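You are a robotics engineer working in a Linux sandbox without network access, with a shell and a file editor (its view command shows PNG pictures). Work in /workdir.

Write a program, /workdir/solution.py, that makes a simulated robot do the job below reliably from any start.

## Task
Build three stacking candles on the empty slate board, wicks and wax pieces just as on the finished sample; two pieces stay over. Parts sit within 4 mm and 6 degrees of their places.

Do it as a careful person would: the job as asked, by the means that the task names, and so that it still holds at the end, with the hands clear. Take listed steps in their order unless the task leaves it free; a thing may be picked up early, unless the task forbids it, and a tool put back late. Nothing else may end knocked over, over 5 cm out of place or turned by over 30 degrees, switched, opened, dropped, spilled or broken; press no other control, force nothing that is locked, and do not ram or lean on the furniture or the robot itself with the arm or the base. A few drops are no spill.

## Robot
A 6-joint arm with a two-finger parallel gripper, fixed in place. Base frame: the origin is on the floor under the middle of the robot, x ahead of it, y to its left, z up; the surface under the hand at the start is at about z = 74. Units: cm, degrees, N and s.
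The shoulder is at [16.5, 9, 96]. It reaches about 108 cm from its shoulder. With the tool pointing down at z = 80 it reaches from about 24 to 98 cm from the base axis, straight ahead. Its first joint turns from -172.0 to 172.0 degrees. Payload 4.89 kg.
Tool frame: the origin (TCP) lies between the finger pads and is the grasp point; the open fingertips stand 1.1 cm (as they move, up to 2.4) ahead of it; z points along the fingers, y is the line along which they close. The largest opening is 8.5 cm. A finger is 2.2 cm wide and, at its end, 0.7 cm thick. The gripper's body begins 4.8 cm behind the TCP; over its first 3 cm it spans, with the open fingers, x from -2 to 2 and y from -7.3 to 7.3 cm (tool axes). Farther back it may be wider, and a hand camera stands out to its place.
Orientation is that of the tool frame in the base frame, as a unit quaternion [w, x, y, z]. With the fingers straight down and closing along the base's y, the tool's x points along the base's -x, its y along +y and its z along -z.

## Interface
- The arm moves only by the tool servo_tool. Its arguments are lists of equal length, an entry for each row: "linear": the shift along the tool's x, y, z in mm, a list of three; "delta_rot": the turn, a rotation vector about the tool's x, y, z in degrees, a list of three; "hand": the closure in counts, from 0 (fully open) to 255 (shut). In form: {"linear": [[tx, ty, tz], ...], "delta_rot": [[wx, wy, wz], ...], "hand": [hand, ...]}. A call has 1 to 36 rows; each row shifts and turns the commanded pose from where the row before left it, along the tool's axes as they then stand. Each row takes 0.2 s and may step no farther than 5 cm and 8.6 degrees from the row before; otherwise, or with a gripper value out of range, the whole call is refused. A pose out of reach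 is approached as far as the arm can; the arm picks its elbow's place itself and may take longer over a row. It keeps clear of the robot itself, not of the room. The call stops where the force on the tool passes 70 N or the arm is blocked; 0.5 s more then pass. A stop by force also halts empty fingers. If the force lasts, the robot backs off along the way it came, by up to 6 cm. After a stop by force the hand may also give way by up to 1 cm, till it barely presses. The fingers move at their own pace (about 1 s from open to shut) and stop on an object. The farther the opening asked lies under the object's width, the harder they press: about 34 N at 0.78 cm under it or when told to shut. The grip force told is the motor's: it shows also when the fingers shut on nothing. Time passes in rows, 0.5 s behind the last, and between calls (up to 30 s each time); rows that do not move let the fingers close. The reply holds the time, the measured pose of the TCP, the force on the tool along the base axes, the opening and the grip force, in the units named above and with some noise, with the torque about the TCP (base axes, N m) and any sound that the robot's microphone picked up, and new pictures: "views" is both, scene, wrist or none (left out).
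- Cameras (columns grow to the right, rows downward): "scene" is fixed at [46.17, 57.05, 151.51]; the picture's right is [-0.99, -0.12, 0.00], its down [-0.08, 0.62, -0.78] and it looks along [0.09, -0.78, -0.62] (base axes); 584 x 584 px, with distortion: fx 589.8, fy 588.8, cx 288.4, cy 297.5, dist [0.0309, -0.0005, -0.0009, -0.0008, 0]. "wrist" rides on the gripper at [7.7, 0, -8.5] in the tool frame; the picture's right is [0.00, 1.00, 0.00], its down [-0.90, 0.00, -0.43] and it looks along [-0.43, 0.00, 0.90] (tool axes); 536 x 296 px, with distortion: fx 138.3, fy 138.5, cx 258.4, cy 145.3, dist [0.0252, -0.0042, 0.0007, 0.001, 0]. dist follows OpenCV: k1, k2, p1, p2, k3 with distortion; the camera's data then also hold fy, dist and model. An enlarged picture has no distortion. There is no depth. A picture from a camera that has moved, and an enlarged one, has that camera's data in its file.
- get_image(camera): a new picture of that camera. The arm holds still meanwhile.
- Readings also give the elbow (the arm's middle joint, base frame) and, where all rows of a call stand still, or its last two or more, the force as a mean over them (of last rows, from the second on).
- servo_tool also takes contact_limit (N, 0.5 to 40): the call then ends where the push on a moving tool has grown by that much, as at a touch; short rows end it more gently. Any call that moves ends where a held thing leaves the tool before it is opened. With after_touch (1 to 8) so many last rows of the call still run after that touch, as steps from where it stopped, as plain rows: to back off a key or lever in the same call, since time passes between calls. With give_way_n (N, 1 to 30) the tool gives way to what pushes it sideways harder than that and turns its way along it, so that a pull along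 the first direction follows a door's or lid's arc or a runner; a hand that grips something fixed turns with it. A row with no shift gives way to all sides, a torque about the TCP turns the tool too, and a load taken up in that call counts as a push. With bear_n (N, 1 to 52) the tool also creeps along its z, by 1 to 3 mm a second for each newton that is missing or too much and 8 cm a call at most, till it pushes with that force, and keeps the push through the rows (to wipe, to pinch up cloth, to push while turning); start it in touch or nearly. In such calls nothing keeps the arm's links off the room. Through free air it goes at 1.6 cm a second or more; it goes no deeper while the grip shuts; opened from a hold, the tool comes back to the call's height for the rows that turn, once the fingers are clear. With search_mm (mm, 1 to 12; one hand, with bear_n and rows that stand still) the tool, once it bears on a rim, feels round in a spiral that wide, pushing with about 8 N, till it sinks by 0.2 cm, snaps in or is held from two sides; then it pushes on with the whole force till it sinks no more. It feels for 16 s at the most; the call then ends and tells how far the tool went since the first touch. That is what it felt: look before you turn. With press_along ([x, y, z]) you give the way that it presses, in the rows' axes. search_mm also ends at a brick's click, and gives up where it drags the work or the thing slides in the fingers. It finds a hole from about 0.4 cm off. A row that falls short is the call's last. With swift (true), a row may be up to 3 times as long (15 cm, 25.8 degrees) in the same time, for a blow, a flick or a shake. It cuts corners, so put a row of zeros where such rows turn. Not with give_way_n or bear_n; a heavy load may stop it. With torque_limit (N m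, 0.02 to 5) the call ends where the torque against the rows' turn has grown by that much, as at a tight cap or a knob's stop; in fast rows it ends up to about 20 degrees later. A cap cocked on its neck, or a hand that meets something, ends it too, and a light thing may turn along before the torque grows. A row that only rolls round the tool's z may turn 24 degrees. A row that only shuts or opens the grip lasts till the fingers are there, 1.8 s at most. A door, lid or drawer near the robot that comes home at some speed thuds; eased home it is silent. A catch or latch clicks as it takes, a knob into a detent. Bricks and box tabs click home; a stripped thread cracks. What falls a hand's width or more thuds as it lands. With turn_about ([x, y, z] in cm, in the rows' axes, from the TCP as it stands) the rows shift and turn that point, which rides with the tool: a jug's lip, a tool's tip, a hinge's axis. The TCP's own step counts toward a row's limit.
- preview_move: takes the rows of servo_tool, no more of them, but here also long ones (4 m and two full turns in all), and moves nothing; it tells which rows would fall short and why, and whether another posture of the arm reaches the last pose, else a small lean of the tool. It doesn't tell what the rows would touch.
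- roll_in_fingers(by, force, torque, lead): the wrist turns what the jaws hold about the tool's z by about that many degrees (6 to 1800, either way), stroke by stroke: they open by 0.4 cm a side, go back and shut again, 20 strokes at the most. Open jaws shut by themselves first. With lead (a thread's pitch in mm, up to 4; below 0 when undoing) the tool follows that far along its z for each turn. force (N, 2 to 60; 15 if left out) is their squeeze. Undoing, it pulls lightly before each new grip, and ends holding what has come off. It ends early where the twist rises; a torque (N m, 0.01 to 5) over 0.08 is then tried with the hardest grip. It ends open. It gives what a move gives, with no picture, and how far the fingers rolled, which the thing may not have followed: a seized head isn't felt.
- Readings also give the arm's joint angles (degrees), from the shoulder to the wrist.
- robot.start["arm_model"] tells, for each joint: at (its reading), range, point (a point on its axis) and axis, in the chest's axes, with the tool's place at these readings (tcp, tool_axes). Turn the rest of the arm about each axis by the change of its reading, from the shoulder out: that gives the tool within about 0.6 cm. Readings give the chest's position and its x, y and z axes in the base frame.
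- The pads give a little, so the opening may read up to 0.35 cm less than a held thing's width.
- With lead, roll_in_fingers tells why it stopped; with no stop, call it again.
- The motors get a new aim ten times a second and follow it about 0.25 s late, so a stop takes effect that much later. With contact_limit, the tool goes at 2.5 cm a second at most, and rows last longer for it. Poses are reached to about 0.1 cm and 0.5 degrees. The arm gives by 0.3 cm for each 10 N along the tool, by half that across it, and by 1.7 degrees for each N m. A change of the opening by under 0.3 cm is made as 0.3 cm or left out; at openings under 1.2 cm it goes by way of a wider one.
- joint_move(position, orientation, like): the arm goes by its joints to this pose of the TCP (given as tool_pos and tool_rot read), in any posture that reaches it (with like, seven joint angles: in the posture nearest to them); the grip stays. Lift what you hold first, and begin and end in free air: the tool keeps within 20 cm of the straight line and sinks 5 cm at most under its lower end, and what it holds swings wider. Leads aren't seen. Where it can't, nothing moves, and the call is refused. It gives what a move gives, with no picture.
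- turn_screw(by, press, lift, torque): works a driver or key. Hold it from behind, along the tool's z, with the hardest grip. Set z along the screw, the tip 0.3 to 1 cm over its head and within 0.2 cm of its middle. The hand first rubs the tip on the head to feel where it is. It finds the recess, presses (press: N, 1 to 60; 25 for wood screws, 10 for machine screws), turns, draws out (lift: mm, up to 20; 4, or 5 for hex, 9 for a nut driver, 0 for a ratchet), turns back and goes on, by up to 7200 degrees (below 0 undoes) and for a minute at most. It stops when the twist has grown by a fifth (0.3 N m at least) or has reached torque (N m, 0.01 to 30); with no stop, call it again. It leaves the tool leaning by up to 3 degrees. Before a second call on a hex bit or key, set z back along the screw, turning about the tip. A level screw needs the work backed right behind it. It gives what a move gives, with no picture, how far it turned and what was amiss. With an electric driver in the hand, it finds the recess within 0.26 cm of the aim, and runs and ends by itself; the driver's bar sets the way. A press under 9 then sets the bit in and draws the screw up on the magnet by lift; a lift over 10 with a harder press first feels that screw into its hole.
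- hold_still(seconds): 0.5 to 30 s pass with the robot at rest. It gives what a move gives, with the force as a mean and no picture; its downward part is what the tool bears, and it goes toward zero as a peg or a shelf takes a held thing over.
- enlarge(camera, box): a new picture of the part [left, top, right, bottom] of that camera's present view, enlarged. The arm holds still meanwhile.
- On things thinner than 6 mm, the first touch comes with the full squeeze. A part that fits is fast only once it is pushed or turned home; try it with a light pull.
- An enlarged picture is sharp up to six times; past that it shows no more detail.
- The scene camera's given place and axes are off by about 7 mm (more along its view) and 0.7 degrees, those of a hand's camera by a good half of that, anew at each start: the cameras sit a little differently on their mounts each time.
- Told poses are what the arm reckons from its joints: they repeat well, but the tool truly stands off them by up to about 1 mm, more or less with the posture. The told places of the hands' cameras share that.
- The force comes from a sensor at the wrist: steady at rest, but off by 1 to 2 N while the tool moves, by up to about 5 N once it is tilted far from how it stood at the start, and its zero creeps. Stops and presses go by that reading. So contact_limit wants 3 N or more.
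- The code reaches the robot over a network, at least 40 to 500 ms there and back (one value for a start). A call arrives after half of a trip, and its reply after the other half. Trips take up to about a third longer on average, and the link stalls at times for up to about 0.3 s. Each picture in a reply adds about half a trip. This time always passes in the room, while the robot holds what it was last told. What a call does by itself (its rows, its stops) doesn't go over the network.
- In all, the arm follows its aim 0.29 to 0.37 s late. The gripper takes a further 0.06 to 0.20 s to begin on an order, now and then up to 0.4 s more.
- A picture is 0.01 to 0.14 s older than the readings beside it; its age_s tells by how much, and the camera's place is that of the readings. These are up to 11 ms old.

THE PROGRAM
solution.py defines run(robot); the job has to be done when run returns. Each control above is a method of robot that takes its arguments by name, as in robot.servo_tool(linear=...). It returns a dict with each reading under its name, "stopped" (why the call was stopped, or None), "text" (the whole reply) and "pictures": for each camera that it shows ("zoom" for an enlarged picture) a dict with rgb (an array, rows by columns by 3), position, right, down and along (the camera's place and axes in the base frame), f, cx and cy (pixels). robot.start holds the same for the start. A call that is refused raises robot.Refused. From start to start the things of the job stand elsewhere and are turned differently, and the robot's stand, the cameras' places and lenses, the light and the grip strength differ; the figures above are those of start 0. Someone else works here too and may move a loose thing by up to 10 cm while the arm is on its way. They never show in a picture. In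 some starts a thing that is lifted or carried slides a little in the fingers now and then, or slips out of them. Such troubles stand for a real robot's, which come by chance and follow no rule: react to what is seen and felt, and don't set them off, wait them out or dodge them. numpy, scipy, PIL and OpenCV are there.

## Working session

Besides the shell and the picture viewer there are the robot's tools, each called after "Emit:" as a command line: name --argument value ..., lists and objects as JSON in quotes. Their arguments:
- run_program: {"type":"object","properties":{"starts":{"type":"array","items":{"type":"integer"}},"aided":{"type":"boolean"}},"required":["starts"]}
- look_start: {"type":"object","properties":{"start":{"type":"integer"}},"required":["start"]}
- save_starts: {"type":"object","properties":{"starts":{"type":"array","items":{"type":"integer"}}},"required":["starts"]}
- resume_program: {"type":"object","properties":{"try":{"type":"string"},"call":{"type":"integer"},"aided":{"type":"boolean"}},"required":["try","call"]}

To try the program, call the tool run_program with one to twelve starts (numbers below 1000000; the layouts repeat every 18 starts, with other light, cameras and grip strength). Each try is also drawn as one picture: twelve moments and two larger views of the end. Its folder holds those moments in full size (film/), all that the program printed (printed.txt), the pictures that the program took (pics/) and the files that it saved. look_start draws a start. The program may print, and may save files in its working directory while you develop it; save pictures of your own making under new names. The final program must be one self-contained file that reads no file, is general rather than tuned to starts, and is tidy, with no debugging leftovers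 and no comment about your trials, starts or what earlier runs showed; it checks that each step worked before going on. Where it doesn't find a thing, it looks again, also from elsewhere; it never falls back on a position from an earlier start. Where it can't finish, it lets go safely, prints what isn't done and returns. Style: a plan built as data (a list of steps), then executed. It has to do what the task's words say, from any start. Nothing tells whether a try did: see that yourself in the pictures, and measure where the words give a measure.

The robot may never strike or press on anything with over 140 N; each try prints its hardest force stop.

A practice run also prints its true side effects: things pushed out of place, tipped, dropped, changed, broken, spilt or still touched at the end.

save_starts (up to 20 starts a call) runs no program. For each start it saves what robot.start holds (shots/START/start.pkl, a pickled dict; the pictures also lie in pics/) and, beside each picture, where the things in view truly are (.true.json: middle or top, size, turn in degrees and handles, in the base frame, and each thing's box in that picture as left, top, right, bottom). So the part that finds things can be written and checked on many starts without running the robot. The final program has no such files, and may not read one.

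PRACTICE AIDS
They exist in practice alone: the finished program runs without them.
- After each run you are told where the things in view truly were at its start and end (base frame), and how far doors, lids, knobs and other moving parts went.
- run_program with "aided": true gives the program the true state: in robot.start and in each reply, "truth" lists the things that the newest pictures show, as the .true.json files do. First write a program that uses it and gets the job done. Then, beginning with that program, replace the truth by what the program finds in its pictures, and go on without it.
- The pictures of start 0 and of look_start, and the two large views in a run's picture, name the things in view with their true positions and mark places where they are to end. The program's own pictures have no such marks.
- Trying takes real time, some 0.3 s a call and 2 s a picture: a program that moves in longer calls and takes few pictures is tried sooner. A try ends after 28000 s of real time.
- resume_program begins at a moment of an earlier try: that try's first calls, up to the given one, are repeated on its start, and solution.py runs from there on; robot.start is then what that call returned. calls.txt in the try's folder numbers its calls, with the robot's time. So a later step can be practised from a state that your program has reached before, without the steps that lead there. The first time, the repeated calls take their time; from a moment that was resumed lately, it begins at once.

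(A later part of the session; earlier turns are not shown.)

View /workdir/w/a.png

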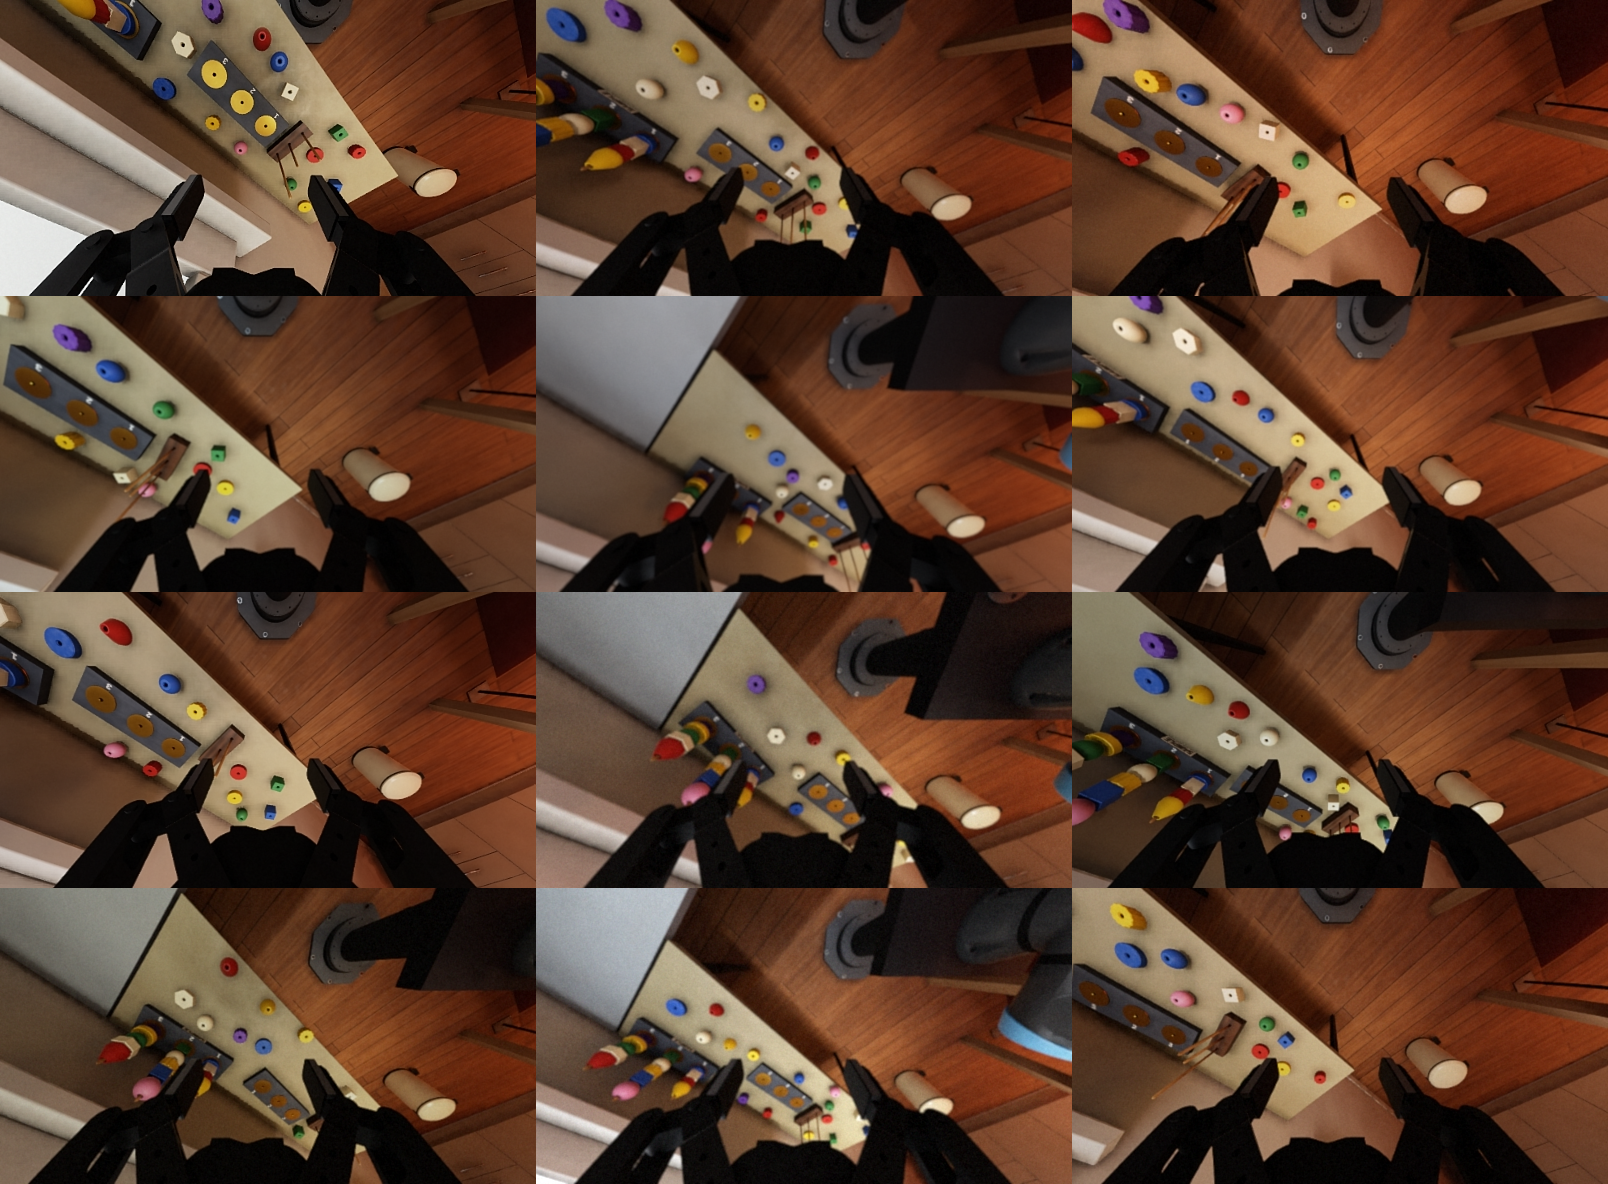

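```bash
cd /workdir; cat > w/cams.py <<'E'
import json,pickle,numpy as np
from scipy.spatial.transform import Rotation as Ro
np.set_printoptions(precision=2,suppress=True,linewidth=200)
for s in range(18):
    d=pickle.load(open(f'shots/{s}/start.pkl','rb'))
    q=d['tool_rot'];R=Ro.from_quat([q[1],q[2],q[3],q[0]]).as_matrix()
    w=d['pictures']['wrist']
    print(s,R.T@(w['position']-d['tool_pos']),R.T@w['right'],R.T@w['along'],w['f'],w['cx'],w['cy'],w['dist'])
print()
u=np.array([-1,-1])/2**.5; v=np.array([1,-1])/2**.5
for s in range(18):
    t={x['name']:x for x in json.load(open(f'shots/{s}/pics/000_scene.true.json'))['things']}
    b=np.array(t['slate candle board']['centre'][:2])
    P=np.array([x['centre'][:2] for n,x in t.items() if 'wax' in n])
    D=np.linalg.norm(P[:,None]-P[None],axis=2)+np.eye(len(P))*99
    print(s,'board uv',b@u,b@v,'pieces u',(P@u).min(),(P@u).max(),'v',(P@v).min(),(P@v).max(),'r',np.linalg.norm(P,axis=1).min(),np.linalg.norm(P,axis=1).max(),'mind',D.min())
E
python3 w/cams.py | sed -E 's/([0-9]\.[0-9]{2})[0-9]+/\1/g'
```

```text
0 [ 7.53 -0.   -8.53] [0. 1. 0.] [-0.43 -0.    0.9 ] 138.3 258.4 145.3 [ 0.03 -0.    0.    0.    0.  ]
1 [ 7.55  0.01 -8.55] [-0.  1. -0.] [-0.43  0.    0.9 ] 138.3 258.4 145.3 [ 0.03 -0.    0.    0.    0.  ]
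2 [ 7.68 -0.14 -8.55] [ 0.  1. -0.] [-0.43  0.    0.9 ] 138.3 258.4 145.3 [ 0.03 -0.    0.    0.    0.  ]
3 [ 7.68  0.09 -8.53] [0. 1. 0.] [-0.43  0.    0.9 ] 138.3 258.4 145.3 [ 0.03 -0.    0.    0.    0.  ]
4 [ 7.65  0.09 -8.52] [ 0.  1. -0.] [-0.43  0.    0.9 ] 138.3 258.4 145.3 [ 0.03 -0.    0.    0.    0.  ]
5 [ 7.66 -0.15 -8.51] [-0.  1.  0.] [-0.43 -0.    0.9 ] 138.3 258.4 145.3 [ 0.03 -0.    0.    0.    0.  ]
6 [ 7.62  0.08 -8.49] [0. 1. 0.] [-0.43 -0.    0.9 ] 138.3 258.4 145.3 [ 0.03 -0.    0.    0.    0.  ]
7 [ 7.73 -0.12 -8.52] [ 0.  1. -0.] [-0.43  0.    0.9 ] 138.3 258.4 145.3 [ 0.03 -0.    0.    0.    0.  ]
8 [ 7.78  0.04 -8.55] [-0.  1.  0.] [-0.43 -0.    0.9 ] 138.3 258.4 145.3 [ 0.03 -0.    0.    0.    0.  ]
9 [ 7.59  0.04 -8.55] [-0.  1. -0.] [-0.43  0.    0.9 ] 138.3 258.4 145.3 [ 0.03 -0.    0.    0.    0.  ]
10 [ 7.72  0.12 -8.55] [-0.  1. -0.] [-0.43  0.    0.9 ] 138.3 258.4 145.3 [ 0.03 -0.    0.    0.    0.  ]
11 [ 7.66 -0.07 -8.54] [-0.  1.  0.] [-0.43 -0.    0.9 ] 138.3 258.4 145.3 [ 0.03 -0.    0.    0.    0.  ]
12 [ 7.61  0.05 -8.53] [ 0.  1. -0.] [-0.43  0.    0.9 ] 138.3 258.4 145.3 [ 0.03 -0.    0.    0.    0.  ]
13 [ 7.74  0.11 -8.52] [-0.  1.  0.] [-0.43 -0.    0.9 ] 138.3 258.4 145.3 [ 0.03 -0.    0.    0.    0.  ]
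14 [ 7.66 -0.14 -8.51] [-0.  1. -0.] [-0.43  0.    0.9 ] 138.3 258.4 145.3 [ 0.03 -0.    0.    0.    0.  ]
15 [ 7.74 -0.06 -8.51] [-0.  1. -0.] [-0.43  0.    0.9 ] 138.3 258.4 145.3 [ 0.03 -0.    0.    0.    0.  ]
16 [ 7.75 -0.02 -8.52] [-0.  1. -0.] [-0.43 -0.    0.9 ] 138.3 258.4 145.3 [ 0.03 -0.    0.    0.    0.  ]
17 [ 7.76 -0.02 -8.52] [0. 1. 0.] [-0.43  0.    0.9 ] 138.3 258.4 145.3 [ 0.03 -0.    0.    0.    0.  ]

0 board uv -8.98 61.30 pieces u -54.94 26.79 v 46.31 74.03 r 52.31 91.96 mind 8.57
1 board uv -4.03 81.24 pieces u -50.62 43.34 v 62.79 93.83 r 63.15 95.91 mind 8.45
2 board uv -5.09 67.03 pieces u -50.06 35.77 v 47.94 78.20 r 49.09 82.75 mind 8.40
3 board uv -7.91 66.60 pieces u -57.62 37.12 v 52.53 79.05 r 52.55 90.40 mind 7.20
4 board uv -20.15 70.49 pieces u -68.58 20.50 v 54.94 84.21 r 62.14 97.20 mind 7.22
5 board uv 3.67 83.01 pieces u -41.71 44.68 v 60.03 89.80 r 63.20 99.02 mind 7.99
6 board uv -9.05 67.31 pieces u -58.33 30.19 v 48.93 79.54 r 51.05 91.02 mind 8.13
7 board uv -8.98 61.30 pieces u -58.05 37.05 v 44.75 73.60 r 47.18 85.64 mind 6.71
8 board uv -4.10 83.29 pieces u -45.32 37.68 v 63.85 94.75 r 65.41 97.84 mind 7.66
9 board uv -4.52 75.80 pieces u -53.31 33.58 v 51.83 82.44 r 52.83 93.95 mind 8.24
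10 board uv -8.48 78.06 pieces u -58.19 38.74 v 62.08 93.05 r 66.88 100.83 mind 8.41
11 board uv -2.19 84.64 pieces u -54.37 40.80 v 60.59 85.48 r 62.12 93.42 mind 7.28
12 board uv -17.53 65.33 pieces u -65.83 32.10 v 52.25 79.83 r 53.30 96.22 mind 8.32
13 board uv -12.72 74.67 pieces u -63.78 29.76 v 61.37 88.67 r 63.77 104.58 mind 7.92
14 board uv -2.26 80.18 pieces u -47.58 41.01 v 67.81 93.83 r 69.25 104.32 mind 8.69
15 board uv -13.15 77.21 pieces u -56.00 24.53 v 57.69 89.02 r 59.12 99.26 mind 6.79
16 board uv -14.07 85.48 pieces u -59.04 27.57 v 61.09 88.24 r 61.78 98.34 mind 8.10
17 board uv -20.08 76.50 pieces u -67.17 29.55 v 59.60 88.74 r 60.30 101.92 mind 9.02
```

```bash
cd /workdir; cat > w/lib0.py <<'E'
import numpy as np, pickle, time
from scipy.spatial.transform import Rotation as Ro
np.set_printoptions(precision=3,suppress=True,linewidth=200)
def rot_of(r):
    q=r['tool_rot']; return Ro.from_quat([q[1],q[2],q[3],q[0]]).as_matrix()
def orient(az,tilt):
    a=np.radians(az);t=np.radians(tilt)
    h=np.array([np.cos(a),np.sin(a),0]); up=np.array([0,0,1.])
    z=h*np.sin(t)-up*np.cos(t); x=-h*np.cos(t)-up*np.sin(t)
    return np.stack([x,np.cross(z,x),z],1)
class Arm:
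    def __init__(s,robot):
        s.robot=robot; s.r=robot.start; s.hand=0; s.n=0
    @property
    def p(s): return np.array(s.r['tool_pos'],float)
    @property
    def R(s): return rot_of(s.r)
    def rows(s,p,R,step=4.0,turn=7.0):
        p0,R0=s.p,s.R
        rv=Ro.from_matrix(R0.T@R).as_rotvec()
        n=int(max(1,np.ceil(np.linalg.norm(p-p0)/step),np.ceil(np.degrees(np.linalg.norm(rv))/turn)))
        lin=[];rot=[]
        for i in range(n):
            Ri=R0@Ro.from_rotvec(rv*i/n).as_matrix()
            lin.append((Ri.T@(p-p0)/n*10).tolist()); rot.append(np.degrees(rv/n).tolist())
        return lin,rot
    def move(s,p,R=None,step=4.0,turn=7.0,**kw):
        p=np.array(p,float); R=s.R if R is None else R
        lin,rot=s.rows(p,R,step,turn)
        for i in range(0,len(lin),36):
            s.r=s.robot.servo_tool(linear=lin[i:i+36],delta_rot=rot[i:i+36],hand=[s.hand]*len(lin[i:i+36]),**kw)
            if s.r['stopped']: print('STOP',s.r['stopped']); break
        print('move',p,'err',s.p-p,np.degrees(Ro.from_matrix(R.T@s.R).as_rotvec()),'F',s.r['ft_force'],'w',s.r['width'],'j',s.r['joint angles'],s.r['clock'])
        return s.r
    def grip(s,h):
        s.hand=int(h); s.r=s.robot.servo_tool(linear=[[0,0,0]],delta_rot=[[0,0,0]],hand=[s.hand]); print('grip',h,s.r['width'],s.r['grasp_force'],s.r['clock']); return s.r
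    def save(s,r,name):
        pickle.dump({k:v for k,v in r.items()},open(f'{name}.pkl','wb'))
    def zoom(s,cam,box,name):
        r=s.robot.enlarge(camera=cam,box=[float(b) for b in box]); s.save(r,name); return r
    def img(s,cam,name):
        r=s.robot.get_image(camera=cam); s.save(r,name); return r
def proj(pic,P):
    d=np.array(P,float)-pic['position']; z=d@pic['along']
    return np.array([pic['cx']+pic['f']*(d@pic['right'])/z,pic['cy']+pic['f']*(d@pic['down'])/z])
E
cat > w/e1.py <<'E'
def run(robot):
    A=Arm(robot); st=robot.start
    print(st.keys()); print(st['truth'])
    sc=st['pictures']['scene']
    # gripper seen from the side
    d=A.p-sc['position']; az=np.degrees(np.arctan2(d[1],d[0]))
    def gz(name):
        c=proj(sc,A.p+[0,0,11]); r=A.zoom('scene',[c[0]-110,c[1]-110,c[0]+110,c[1]+110],name)
        return r
    r=gz('g0'); print(r['text']); print({k:(v if k!='rgb' else v.shape) for k,v in r['pictures']['zoom'].items()})
    A.move([33,-41,112],orient(az-90,0)); print(A.r['text'])
    gz('g1')
    A.grip(150); gz('g2')
    A.move([33,-41,112],orient(az,0)); gz('g3')
    for h in (0,50,100,130,170,200,230,255,0): A.grip(h)
    b=np.array([68.3,-39.9,76.4]); v=np.array([1,-1,0])/2**.5
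    A.move(b-v*5+[0,0,28],orient(-45,0))
    A.move(b-v*0+[0,0,10],orient(-45,0))
    r=A.img('wrist','w0'); w=r['pictures']['wrist']; print(r['text'])
    c=proj(w,b); r=A.zoom('wrist',[c[0]-134,c[1]-74,c[0]+134,c[1]+74],'w1'); print(r['text']); print({k:(v if k!='rgb' else v.shape) for k,v in r['pictures']['zoom'].items()})
    r=A.zoom('wrist',[c[0]-25,c[1]-25,c[0]+25,c[1]+25],'w2'); print({k:(v if k!='rgb' else v.shape) for k,v in r['pictures']['zoom'].items()})
    r=A.zoom('wrist',[0,0,536,296],'w3'); print({k:(v if k!='rgb' else v.shape) for k,v in r['pictures']['zoom'].items()})
    r=A.zoom('wrist',[120,0,400,280],'w4'); print({k:(v if k!='rgb' else v.shape) for k,v in r['pictures']['zoom'].items()})
    r=A.zoom('scene',[380,270,584,474],'s1')
    print(r['truth'])
E
cat w/lib0.py w/e1.py > solution.py
```

```text
(no output)
```

Emit:
run_program --starts '[17]' --aided true

```text
start 17: the program crashed; ended at 4 s after 3 calls; force stops 0; side effects: none; picture: runs/003_start17/film.png
truly, at the start (base frame, cm): slate candle board middle [68.3, -39.9, 75.2], turned -136.0 degrees; short wooden wick middle [81.1, -24.0, 81.9], turned -134.0 degrees; blue wax disc middle [50.4, -51.8, 74.8], turned -137.0 degrees; cream wax cube middle [79.3, -46.2, 75.7], turned -94.0 degrees; red ribbed wax drum middle [89.1, -32.7, 75.4], turned -138.0 degrees; yellow wax cone middle [27.1, -68.9, 75.8], turned 57.0 degrees; long wooden wick middle [84.8, -27.0, 84.7], turned -134.0 degrees; green wax cube middle [92.4, -3.5, 75.7], turned 53.0 degrees; cream wax ball middle [34.5, -54.6, 75.9], turned -29.0 degrees; yellow ribbed wax drum middle [39.0, -46.0, 75.4], turned 135.0 degrees; blue wax cube middle [101.7, -6.7, 75.7], turned -90.0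 degrees; pink wax ball middle [69.3, -23.0, 75.9], turned -114.0 degrees; medium wooden wick middle [77.5, -20.6, 83.2], turned -134.0 degrees; purple ribbed wax drum middle [23.8, -60.5, 75.4], turned 156.0 degrees; yellow wax disc middle [96.7, -18.1, 74.8], turned 81.0 degrees; green wax ball middle [79.8, -8.2, 75.9], turned -97.0 degrees
truly, at the end (base frame, cm): slate candle board middle [68.3, -39.9, 75.2], turned -136.0 degrees; short wooden wick middle [81.1, -24.0, 81.9], turned -134.0 degrees; blue wax disc middle [50.4, -51.8, 74.8], turned -137.0 degrees; cream wax cube middle [79.3, -46.2, 75.7], turned -94.0 degrees; red ribbed wax drum middle [89.1, -32.7, 75.4], turned -138.0 degrees; yellow wax cone middle [27.1, -68.9, 75.8], turned 57.0 degrees; long wooden wick middle [84.8, -27.0, 84.7], turned -134.0 degrees; green wax cube middle [92.4, -3.5, 75.7], turned 53.0 degrees; cream wax ball middle [34.5, -54.6, 75.9], turned -29.0 degrees; yellow ribbed wax drum middle [39.0, -46.0, 75.4], turned 135.0 degrees; blue wax cube middle [101.7, -6.7, 75.7], turned -90.0 degrees; pink wax ball middle [69.3, -23.0, 75.9], turned -114.0 degrees; medium wooden wick middle [77.5, -20.6, 83.2], turned -134.0 degrees; purple ribbed wax drum middle [23.8, -60.5, 75.4], turned 156.0 degrees; yellow wax disc middle [96.7, -18.1, 74.8], turned 81.0 degrees; green wax ball middle [79.8, -8.2, 75.9], turned -97.0 degrees
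.0, 'tilt': 0, 'foot_top_z': [74.0, 77.4]}, {'name': 'pink wax ball', 'centre': [69.3, -23.0, 75.9], 'size': [4.4, 4.4, 3.8], 'yaw': -114.0, 'tilt': 0, 'foot_top_z': [74.0, 77.8]}, {'name': 'medium wooden wick', 'centre': [77.5, -20.6, 83.2], 'size': [0.6, 0.6, 16.7], 'yaw': -134.0, 'tilt': 2, 'foot_top_z': [74.8, 91.5]}, {'name': 'purple ribbed wax drum', 'centre': [23.8, -60.5, 75.4], 'size': [4.2, 4.2, 2.8], 'yaw': 156.0, 'tilt': 0, 'foot_top_z': [74.0, 76.8]}, {'name': 'yellow wax disc', 'centre': [96.7, -18.1, 74.8], 'size': [5.4, 5.4, 1.6], 'yaw': 81.0, 'tilt': 0, 'foot_top_z': [74.0, 75.6]}, {'name': 'green wax ball', 'centre': [79.8, -8.2, 75.9], 'size': [4.4, 4.4, 3.8], 'yaw': -97.0, 'tilt': 0, 'foot_top_z': [74.0, 77.8]}]
2.66 times; it has an f, cx and cy of its own
{'position': array([-70.16, -51.03, 124.86]), 'right': array([ 0.052, -0.999,  0.   ]), 'down': array([-0.29 , -0.015, -0.957]), 'along': array([ 0.956,  0.05 , -0.291]), 'f': 2012.8, 'cx': 372.9, 'cy': 711.0, 'age_s': 0.037, 'rgb': (584, 584, 3)}
move [ 33. -41. 112.] err [0.   0.04 0.02] [ 0.169 -0.155 -0.251] F [0.0, 0.1, -0.6] w 8.51 j [-72.4, -2.7, 0.0, 96.0, 93.5, 90.1, 12.1] 3.7
clock: 3.7
tool_pos: [33.0, -40.96, 112.02]
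tool_rot: [0.0, 0.672, 0.74, -0.002]
ft_force: [0.0, 0.1, -0.6]
ft_torque: [-0.01, 0.02, -0.02]
width: 8.51
grasp_force: 0.1
joint angles: [-72.4, -2.7, 0.0, 96.0, 93.5, 90.1, 12.1]
elbow: [6.08, 2.1, 138.52]
joints allow a turn about the tool's z of: [160.0, -180.0]
chest position: [0.0, 0.01, 95.98]
chest axes: [[1.0, 0.0, 0.0], [0.0, 1.0, 0.0], [0.0, 0.0, 1.0]]
Traceback (most recent call last):
  File "solution.py", line 57, in run
    gz('g1')
    ~~^^^^^^
  File "solution.py", line 53, in gz
    c=proj(sc,A.p+[0,0,11]); r=A.zoom('scene',[c[0]-110,c[1]-110,c[0]+110,c[1]+110],name)
                               ~~~~~~^^^^^^^^^^^^^^^^^^^^^^^^^^^^^^^^^^^^^^^^^^^^^^^^^^^^
  File "solution.py", line 40, in zoom
    r=s.robot.enlarge(camera=cam,box=[float(b) for b in box]); s.save(r,name); return r
Refused: -28.050711863826194 is not a number from 0 to 584
```

```bash
cd /workdir; python3 - <<'E'
s=open('w/lib0.py').read()
s=s.replace("""        r=s.robot.enlarge(camera=cam,box=[float(b) for b in box])""","""        H,W=s.robot.start['pictures'][cam]['rgb'].shape[:2]
        l,t,r_,b=box; dx=max(0,-l)-max(0,r_-W); dy=max(0,-t)-max(0,b-H); box=np.clip([l+dx,t+dy,r_+dx,b+dy],0,[W,H,W,H])
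        r=s.robot.enlarge(camera=cam,box=[float(b) for b in box])""")
open('w/lib0.py','w').write(s)
E
sed -i "s/print(st.keys()); print(st\['truth'\])//; s/    print(r\['truth'\])//" w/e1.py; cat w/lib0.py w/e1.py > solution.py; ls runs/003_start17
```

```text
calls.txt
film
film.png
g0.pkl
pics
printed.txt
solution.py
```

Emit:
run_program --starts '[17]' --aided true

```text
start 17: the program ran to its end; ended at 31 s after 24 calls; force stops 0; side effects: none; picture: runs/004_start17/film.png
truly, at the start (base frame, cm): slate candle board middle [68.3, -39.9, 75.2], turned -136.0 degrees; short wooden wick middle [81.1, -24.0, 81.9], turned -134.0 degrees; blue wax disc middle [50.4, -51.8, 74.8], turned -137.0 degrees; cream wax cube middle [79.3, -46.2, 75.7], turned -94.0 degrees; red ribbed wax drum middle [89.1, -32.7, 75.4], turned -138.0 degrees; yellow wax cone middle [27.1, -68.9, 75.8], turned 57.0 degrees; long wooden wick middle [84.8, -27.0, 84.7], turned -134.0 degrees; green wax cube middle [92.4, -3.5, 75.7], turned 53.0 degrees; cream wax ball middle [34.5, -54.6, 75.9], turned -29.0 degrees; yellow ribbed wax drum middle [39.0, -46.0, 75.4], turned 135.0 degrees; blue wax cube middle [101.7, -6.7, 75.7], turned -90.0 degrees; pink wax ball middle [69.3, -23.0, 75.9], turned -114.0 degrees; medium wooden wick middle [77.5, -20.6, 83.2], turned -134.0 degrees; purple ribbed wax drum middle [23.8, -60.5, 75.4], turned 156.0 degrees; yellow wax disc middle [96.7, -18.1, 74.8], turned 81.0 degrees; green wax ball middle [79.8, -8.2, 75.9], turned -97.0 degrees
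truly, at the end (base frame, cm): slate candle board middle [68.3, -39.9, 75.2], turned -136.0 degrees; short wooden wick middle [81.1, -24.0, 81.9], turned -134.0 degrees; blue wax disc middle [50.4, -51.8, 74.8], turned -137.0 degrees; cream wax cube middle [79.3, -46.2, 75.7], turned -94.0 degrees; red ribbed wax drum middle [89.1, -32.7, 75.4], turned -138.0 degrees; yellow wax cone middle [27.1, -68.9, 75.8], turned 57.0 degrees; long wooden wick middle [84.8, -27.0, 84.7], turned -134.0 degrees; green wax cube middle [92.4, -3.5, 75.7], turned 53.0 degrees; cream wax ball middle [34.5, -54.6, 75.9], turned -29.0 degrees; yellow ribbed wax drum middle [39.0, -46.0, 75.4], turned 135.0 degrees; blue wax cube middle [101.7, -6.7, 75.7], turned -90.0 degrees; pink wax ball middle [69.3, -23.0, 75.9], turned -114.0 degrees; medium wooden wick middle [77.5, -20.6, 83.2], turned -134.0 degrees; purple ribbed wax drum middle [23.8, -60.5, 75.4], turned 156.0 degrees; yellow wax disc middle [96.7, -18.1, 74.8], turned 81.0 degrees; green wax ball middle [79.8, -8.2, 75.9], turned -97.0 degrees
osition': array([-70.16, -51.03, 124.86]), 'right': array([ 0.052, -0.999,  0.   ]), 'down': array([-0.29 , -0.015, -0.957]), 'along': array([ 0.956,  0.05 , -0.291]), 'f': 2012.8, 'cx': 372.9, 'cy': 711.0, 'age_s': 0.027, 'rgb': (584, 584, 3)}
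move [ 33. -41. 112.] err [-0.05  0.08  0.01] [ 0.169 -0.154 -0.166] F [0.0, 0.3, -0.5] w 8.51 j [-72.4, -2.8, 0.0, 96.1, 93.5, 90.1, 12.2] 3.7
clock: 3.7
tool_pos: [32.95, -40.92, 112.01]
tool_rot: [0.0, 0.673, 0.74, -0.002]
ft_force: [0.0, 0.3, -0.5]
ft_torque: [-0.03, 0.02, -0.02]
width: 8.51
grasp_force: 0.1
joint angles: [-72.4, -2.8, 0.0, 96.1, 93.5, 90.1, 12.2]
elbow: [5.98, 2.2, 138.52]
joints allow a turn about the tool's z of: [160.0, -180.0]
chest position: [0.0, 0.01, 95.98]
chest axes: [[1.0, 0.0, 0.0], [0.0, 1.0, 0.0], [0.0, 0.0, 1.0]]
grip 150 3.47 0.1 5.9
move [ 33. -41. 112.] err [ 0.04 -0.02  0.03] [ 0.011 -0.229  0.334] F [0.2, 0.0, -0.3] w 3.47 j [-72.6, -2.6, 0.0, 95.8, 93.3, 89.8, -77.4] 9.7
grip 0 8.48 0.0 12.0
grip 50 6.88 0.1 13.5
grip 100 5.2 0.0 15.1
grip 130 4.19 0.1 16.5
grip 170 2.8 0.0 18.0
grip 200 1.89 0.1 19.2
grip 230 0.77 0.1 20.5
grip 255 0.0 17.1 22.0
grip 0 8.51 0.1 24.1
move [ 64.764 -36.364 104.4  ] err [-0.004  0.144 -0.09 ] [-0.124  0.299 -0.078] F [0.1, 0.2, 0.4] w 8.51 j [-42.9, 26.6, 0.0, 71.4, 97.7, 89.9, 2.0] 26.8
move [ 68.3 -39.9  86.4] err [ 0.03 -0.12  0.05] [-0.15  -0.062 -0.078] F [-0.1, -0.3, 0.6] w 8.51 j [-43.2, 40.7, 0.0, 75.9, 116.7, 89.8, 1.7] 28.7
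taken
2.00 times; it has an f, cx and cy of its own
{'position': array([ 62.72, -34.63,  94.95]), 'right': array([0.705, 0.709, 0.003]), 'down': array([ 0.638, -0.636,  0.433]), 'along': array([ 0.309, -0.304, -0.901]), 'f': 276.5, 'cx': 266.9, 'cy': 161.9, 'age_s': 0.041, 'rgb': (294, 536, 3)}
{'position': array([ 62.73, -34.63,  94.95]), 'right': array([0.705, 0.709, 0.003]), 'down': array([ 0.638, -0.636,  0.433]), 'along': array([ 0.309, -0.304, -0.901]), 'f': 813.9, 'cx': 262.6, 'cy': 191.8, 'age_s': 0.028, 'rgb': (294, 536, 3)}
{'position': array([ 62.73, -34.62,  94.95]), 'right': array([0.705, 0.709, 0.003]), 'down': array([ 0.638, -0.636,  0.433]), 'along': array([ 0.309, -0.304, -0.901]), 'f': 140.4, 'cx': 260.6, 'cy': 144.3, 'age_s': 0.038, 'rgb': (294, 536, 3)}
{'position': array([ 62.73, -34.63,  94.95]), 'right': array([0.705, 0.709, 0.003]), 'down': array([ 0.638, -0.636,  0.433]), 'along': array([ 0.309, -0.304, -0.901]), 'f': 148.1, 'cx': 266.7, 'cy': 152.3, 'age_s': 0.022, 'rgb': (294, 536, 3)}
```

```bash
cd /workdir; cat > w/sheet.py <<'E'
import sys,pickle,numpy as np
from PIL import Image
def load(f):
    if f.endswith('.pkl'):
        d=pickle.load(open(f,'rb')); p=d['pictures'] if 'pictures' in d else {'a':d}
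        return Image.fromarray(list(p.values())[-1]['rgb'])
    return Image.open(f).convert('RGB')
cols=int(sys.argv[1]); sc=float(sys.argv[2]); ims=[load(f) for f in sys.argv[3:]]
ims=[i.resize((int(i.width*sc),int(i.height*sc)),Image.LANCZOS) for i in ims]
w=max(i.width for i in ims);h=max(i.height for i in ims)
o=Image.new('RGB',(w*cols,h*((len(ims)+cols-1)//cols)))
for k,i in enumerate(ims): o.paste(i,(k%cols*w,k//cols*h))
o.save('/workdir/w/a.png')
E
cd runs/004_start17; python3 ../../w/sheet.py 2 1 g1.pkl g2.pkl g3.pkl s1.pkl; cp ../../w/a.png ../../w/b.png;  python3 ../../w/sheet.py 2 1.4 w0.pkl w1.pkl w2.pkl w3.pkl; cat calls.txt | cut -c1-150 | head -8
```

```text
1 0.1 s enlarge
2 3.7 s servo_tool
3 3.9 s enlarge
4 5.9 s servo_tool
5 6.1 s enlarge
6 9.7 s servo_tool
7 10.0 s enlarge
8 12.0 s servo_tool
```

View /workdir/w/b.png

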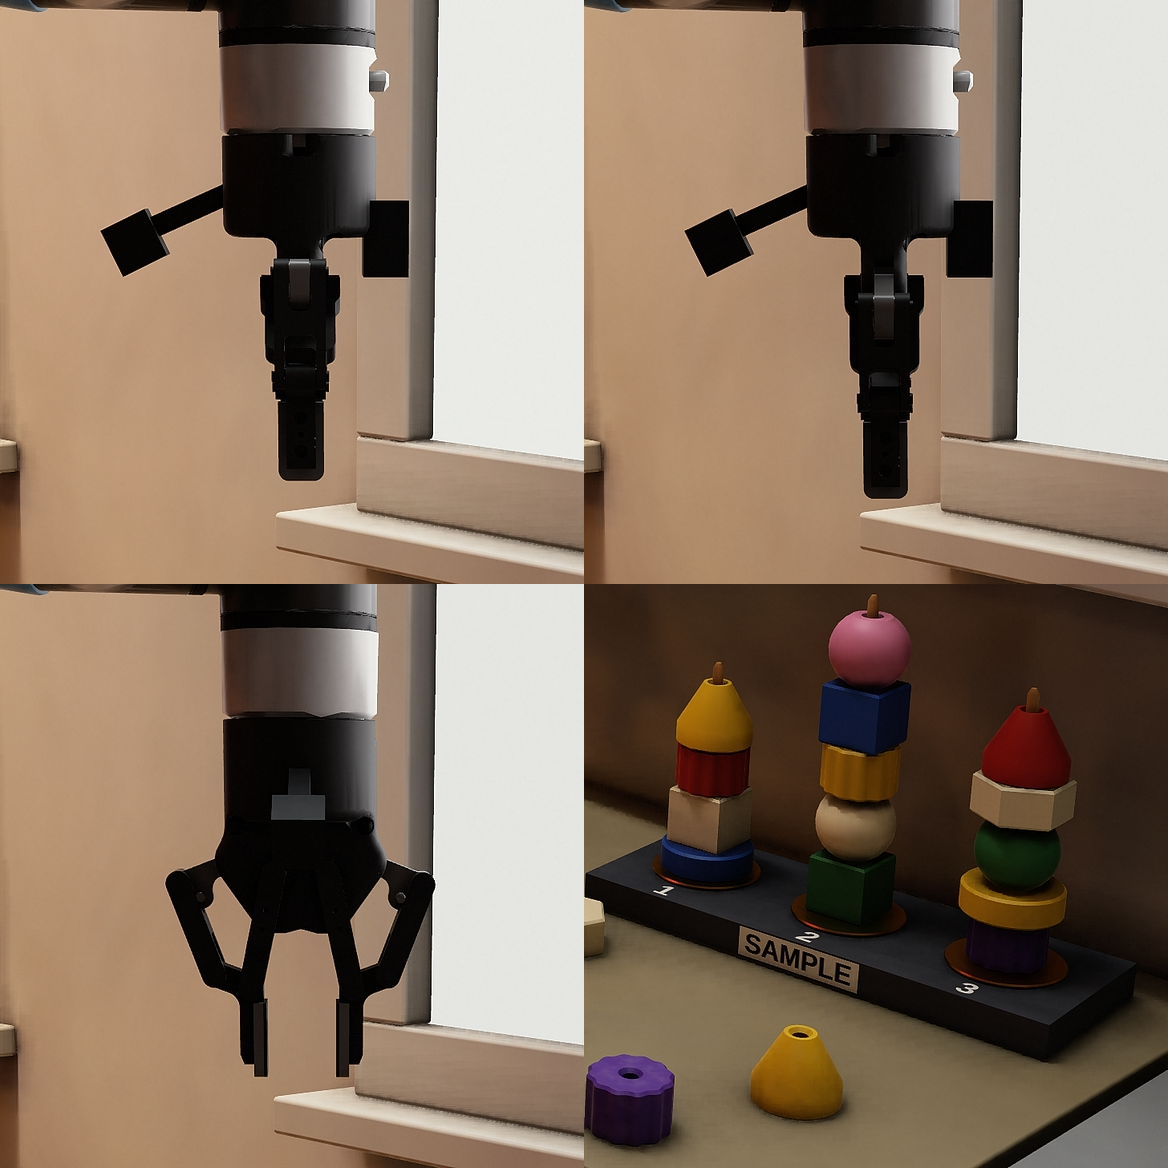

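View /workdir/w/a.png

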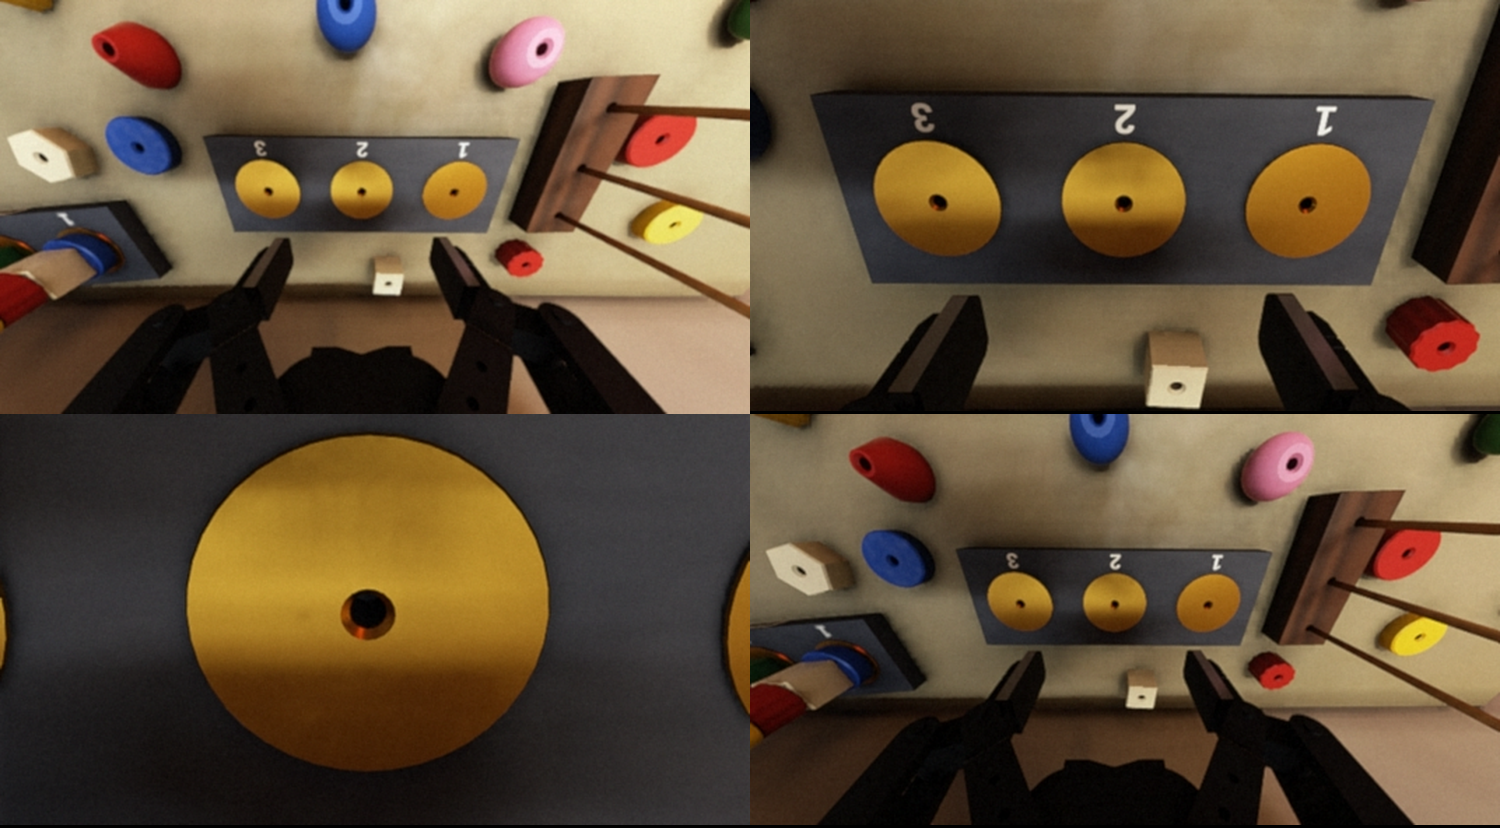

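```bash
cd /workdir; cat > w/e2.py <<'E'
def run(robot):
    A=Arm(robot); st=robot.start
    T={t['name']:t for t in st['truth']}
    b=np.array(T['slate candle board']['centre'])+[0,0,1.2]; v=np.array([1,-1,0])/2**.5; u=np.array([1,1,0])/2**.5
    def show(tag,r):
        print(tag,r['clock'],r['tool_pos'],r['tool_rot'],r['ft_force'])
    A.move(A.p*[1,1,0]+[0,0,110],orient(-45,0))
    A.move(b-v*8+[0,0,30],orient(-45,0))
    for k in range(3): A.r=robot.hold_still(seconds=0.5); show('hold',A.r)
    for k in range(3): A.r=robot.servo_tool(linear=[[0,0,0]],delta_rot=[[0,0,0]],hand=[0]); show('zero',A.r)
    for k in range(6): A.r=robot.servo_tool(linear=[[0.5,0,0]],delta_rot=[[0,0,0]],hand=[0]); show('0.5',A.r)
    for k in range(4): A.r=robot.servo_tool(linear=[[0,0,0]],delta_rot=[[0,.2,0]],hand=[0]); show('0.2deg',A.r)
    for k in range(3): A.move(b-v*8+[0,0,30],orient(-45,0))
    def snap(name,P=None,z=1):
        A.r=robot.hold_still(seconds=0.5)
        R=A.R; pic=dict(position=A.p+R@[7.7,0,-8.5],right=R@[0,1,0],down=R@[-.903,0,-.429],along=R@[-.429,0,.903],f=138.3,cx=258.4,cy=145.3)
        c=proj(pic,P) if P is not None else np.array([268,148])
        box=np.clip([c[0]-268/z,c[1]-148/z,c[0]+268/z,c[1]+148/z],0,[536,296,536,296])
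        r=robot.enlarge(camera='wrist',box=box.tolist())
        r['arm']={k:v for k,v in A.r.items() if k!='pictures'}
        A.save(r,name); w=r['pictures']['zoom']
        print(name,list(r.keys()),R.T@(w['position']-A.p),R.T@w['right'],R.T@w['along'],w['f'])
    for i,du in enumerate((-45,-20,5,30)):
        A.move(b-v*8-u*du+[0,0,28],orient(-45,0)); snap(f'sv{i}',A.p+[0,0,-30]+v*3,1.6)
        if i in (0,3): 
            A.move(b-v*18-u*du+[0,0,25],orient(-45,30)); snap(f'wall{i}')
    A.move(b+[0,0,28]-v*5,orient(-45,0))
    k=0
    for az,tilt,h in ((-45,0,12),(-45,35,12),(-45,35,5),(-80,30,12),(-110,10,14),(-10,30,12),(20,10,14),(-45,-15,14)):
        A.move(b-v*3+[0,0,h+(8 if az<-60 else 0)],orient(az,tilt)); snap(f'cal{k}',b,2.2); k+=1
    A.move(b+[0,0,28]-v*5,orient(-45,0))
    r=A.img('scene','sc')
E
cat w/lib0.py w/e2.py > solution.py
```

```text
(no output)
```

Emit:
run_program --starts '[10]' --aided true

```text
start 10: the program ran to its end; ended at 83 s after 66 calls; force stops 0; side effects: none; picture: runs/005_start10/film.png
truly, at the start (base frame, cm): slate candle board middle [61.2, -49.2, 75.2], turned -134.0 degrees; short wooden wick middle [77.5, -37.1, 81.9], turned -136.0 degrees; blue wax disc middle [26.0, -80.8, 74.8], turned -132.0 degrees; cream wax cube middle [76.6, -13.1, 75.7], turned 37.0 degrees; red ribbed wax drum middle [75.7, -55.9, 75.4], turned 148.0 degrees; yellow wax cone middle [39.3, -66.9, 75.8], turned 35.0 degrees; long wooden wick middle [81.1, -40.2, 84.7], turned -136.0 degrees; green wax cube middle [95.6, -23.0, 75.7], turned -127.0 degrees; cream wax ball middle [35.9, -74.6, 75.9], turned -9.0 degrees; yellow ribbed wax drum middle [43.2, -58.5, 75.4], turned 77.0 degrees; blue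 wax cube middle [88.6, -6.3, 75.7], turned 113.0 degrees; pink wax ball middle [61.5, -26.3, 75.9], turned -179.0 degrees; medium wooden wick middle [74.1, -33.6, 83.2], turned -136.0 degrees; purple ribbed wax drum middle [66.0, -65.6, 75.4], turned 164.0 degrees; yellow wax disc middle [94.3, -35.7, 74.8], turned 161.0 degrees; green wax ball middle [70.2, -27.7, 75.9], turned -138.0 degrees
truly, at the end (base frame, cm): slate candle board middle [61.2, -49.2, 75.2], turned -134.0 degrees; short wooden wick middle [77.5, -37.1, 81.9], turned -136.0 degrees; blue wax disc middle [26.0, -80.8, 74.8], turned -132.0 degrees; cream wax cube middle [76.6, -13.1, 75.7], turned 37.0 degrees; red ribbed wax drum middle [75.7, -55.9, 75.4], turned 148.0 degrees; yellow wax cone middle [39.3, -66.9, 75.8], turned 35.0 degrees; long wooden wick middle [81.1, -40.2, 84.7], turned -136.0 degrees; green wax cube middle [95.6, -23.0, 75.7], turned -127.0 degrees; cream wax ball middle [35.9, -74.6, 75.9], turned -9.0 degrees; yellow ribbed wax drum middle [43.2, -58.5, 75.4], turned 77.0 degrees; blue wax cube middle [88.6, -6.3, 75.7], turned 113.0 degrees; pink wax ball middle [61.5, -26.3, 75.9], turned -179.0 degrees; medium wooden wick middle [74.1, -33.6, 83.2], turned -136.0 degrees; purple ribbed wax drum middle [66.0, -65.6, 75.4], turned 164.0 degrees; yellow wax disc middle [94.3, -35.7, 74.8], turned 161.0 degrees; green wax ball middle [70.2, -27.7, 75.9], turned -138.0 degrees
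 303.7
move [ 59.079 -47.079  88.4  ] err [-0.079 -0.011  0.01 ] [-0.046  0.376 -0.18 ] F [-0.1, 0.0, -1.9] w 8.53 j [-54.4, 30.9, 0.0, 108.5, 173.7, 84.7, -7.9] 56.3
cal1 ['stopped', 'text', '2.21 times; it has an f, cx and cy of its own', 'truth', 'pictures', 'arm'] [ 7.689  0.059 -8.602] [-0.001  1.    -0.   ] [-0.429 -0.     0.903] 305.0
move [ 59.079 -47.079  81.4  ] err [ 0.071 -0.011  0.03 ] [ 0.224 -0.209  0.206] F [0.4, 0.0, -1.2] w 8.53 j [-54.2, 39.2, 0.0, 109.4, 183.4, 85.0, -7.2] 59.0
cal2 ['stopped', 'text', '2.20 times; it has an f, cx and cy of its own', 'truth', 'pictures', 'arm'] [ 7.705  0.059 -8.595] [-0.002  1.     0.   ] [-0.43  -0.001  0.903] 303.7
move [ 59.079 -47.079  96.4  ] err [0.001 0.089 0.06 ] [-0.279 -0.043 -0.086] F [0.0, 0.2, -1.0] w 8.53 j [-47.1, 25.7, 0.0, 97.2, 149.1, 105.6, 29.1] 62.5
cal3 ['stopped', 'text', '2.22 times; it has an f, cx and cy of its own', 'truth', 'pictures', 'arm'] [ 7.724 -0.044 -8.607] [ 0.001  1.    -0.   ] [-0.429  0.     0.903] 307.2
move [ 59.079 -47.079  98.4  ] err [ 0.001 -0.071  0.03 ] [ 0.107 -0.153  0.025] F [0.1, 0.8, -0.3] w 8.53 j [-49.4, 29.4, 0.0, 77.8, 112.1, 98.9, 60.3] 66.0
cal4 ['stopped', 'text', '2.21 times; it has an f, cx and cy of its own', 'truth', 'pictures', 'arm'] [ 7.763 -0.092 -8.552] [-0.001  1.    -0.   ] [-0.43  -0.     0.903] 305.0
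move [ 59.079 -47.079  88.4  ] err [0.031 0.009 0.04 ] [0.17  0.09  0.408] F [0.4, -0.5, -0.6] w 8.53 j [-60.1, 30.3, 0.0, 102.7, 153.3, 67.6, -45.6] 71.3
cal5 ['stopped', 'text', '2.20 times; it has an f, cx and cy of its own', 'truth', 'pictures', 'arm'] [ 7.719  0.108 -8.582] [ 0.     1.    -0.001] [-0.429  0.001  0.903] 304.9
move [ 59.079 -47.079  90.4  ] err [-0.029 -0.001 -0.08 ] [-0.268  0.053 -0.453] F [1.1, 0.2, -0.1] w 8.53 j [-55.9, 32.7, 0.0, 84.5, 119.5, 80.3, -76.1] 74.9
cal6 ['stopped', 'text', '2.20 times; it has an f, cx and cy of its own', 'truth', 'pictures', 'arm'] [ 7.688  0.139 -8.566] [-0.002  1.    -0.001] [-0.431  0.     0.902] 304.3
move [ 59.079 -47.079  90.4  ] err [0.041 0.019 0.08 ] [0.09  0.006 0.225] F [0.2, 0.2, 0.1] w 8.53 j [-51.8, 42.5, 0.0, 63.6, 91.2, 91.8, -6.4] 79.2
cal7 ['stopped', 'text', '2.20 times; it has an f, cx and cy of its own', 'truth', 'pictures', 'arm'] [ 7.825  0.03  -8.495] [-0.001  1.    -0.001] [-0.43   0.001  0.903] 304.5
move [ 57.664 -45.664 104.4  ] err [-0.144 -0.006 -0.05 ] [-0.088 -0.212  0.178] F [0.2, 0.2, -0.6] w 8.53 j [-52.8, 26.0, 0.0, 72.3, 98.6, 89.9, -7.7] 82.3
```

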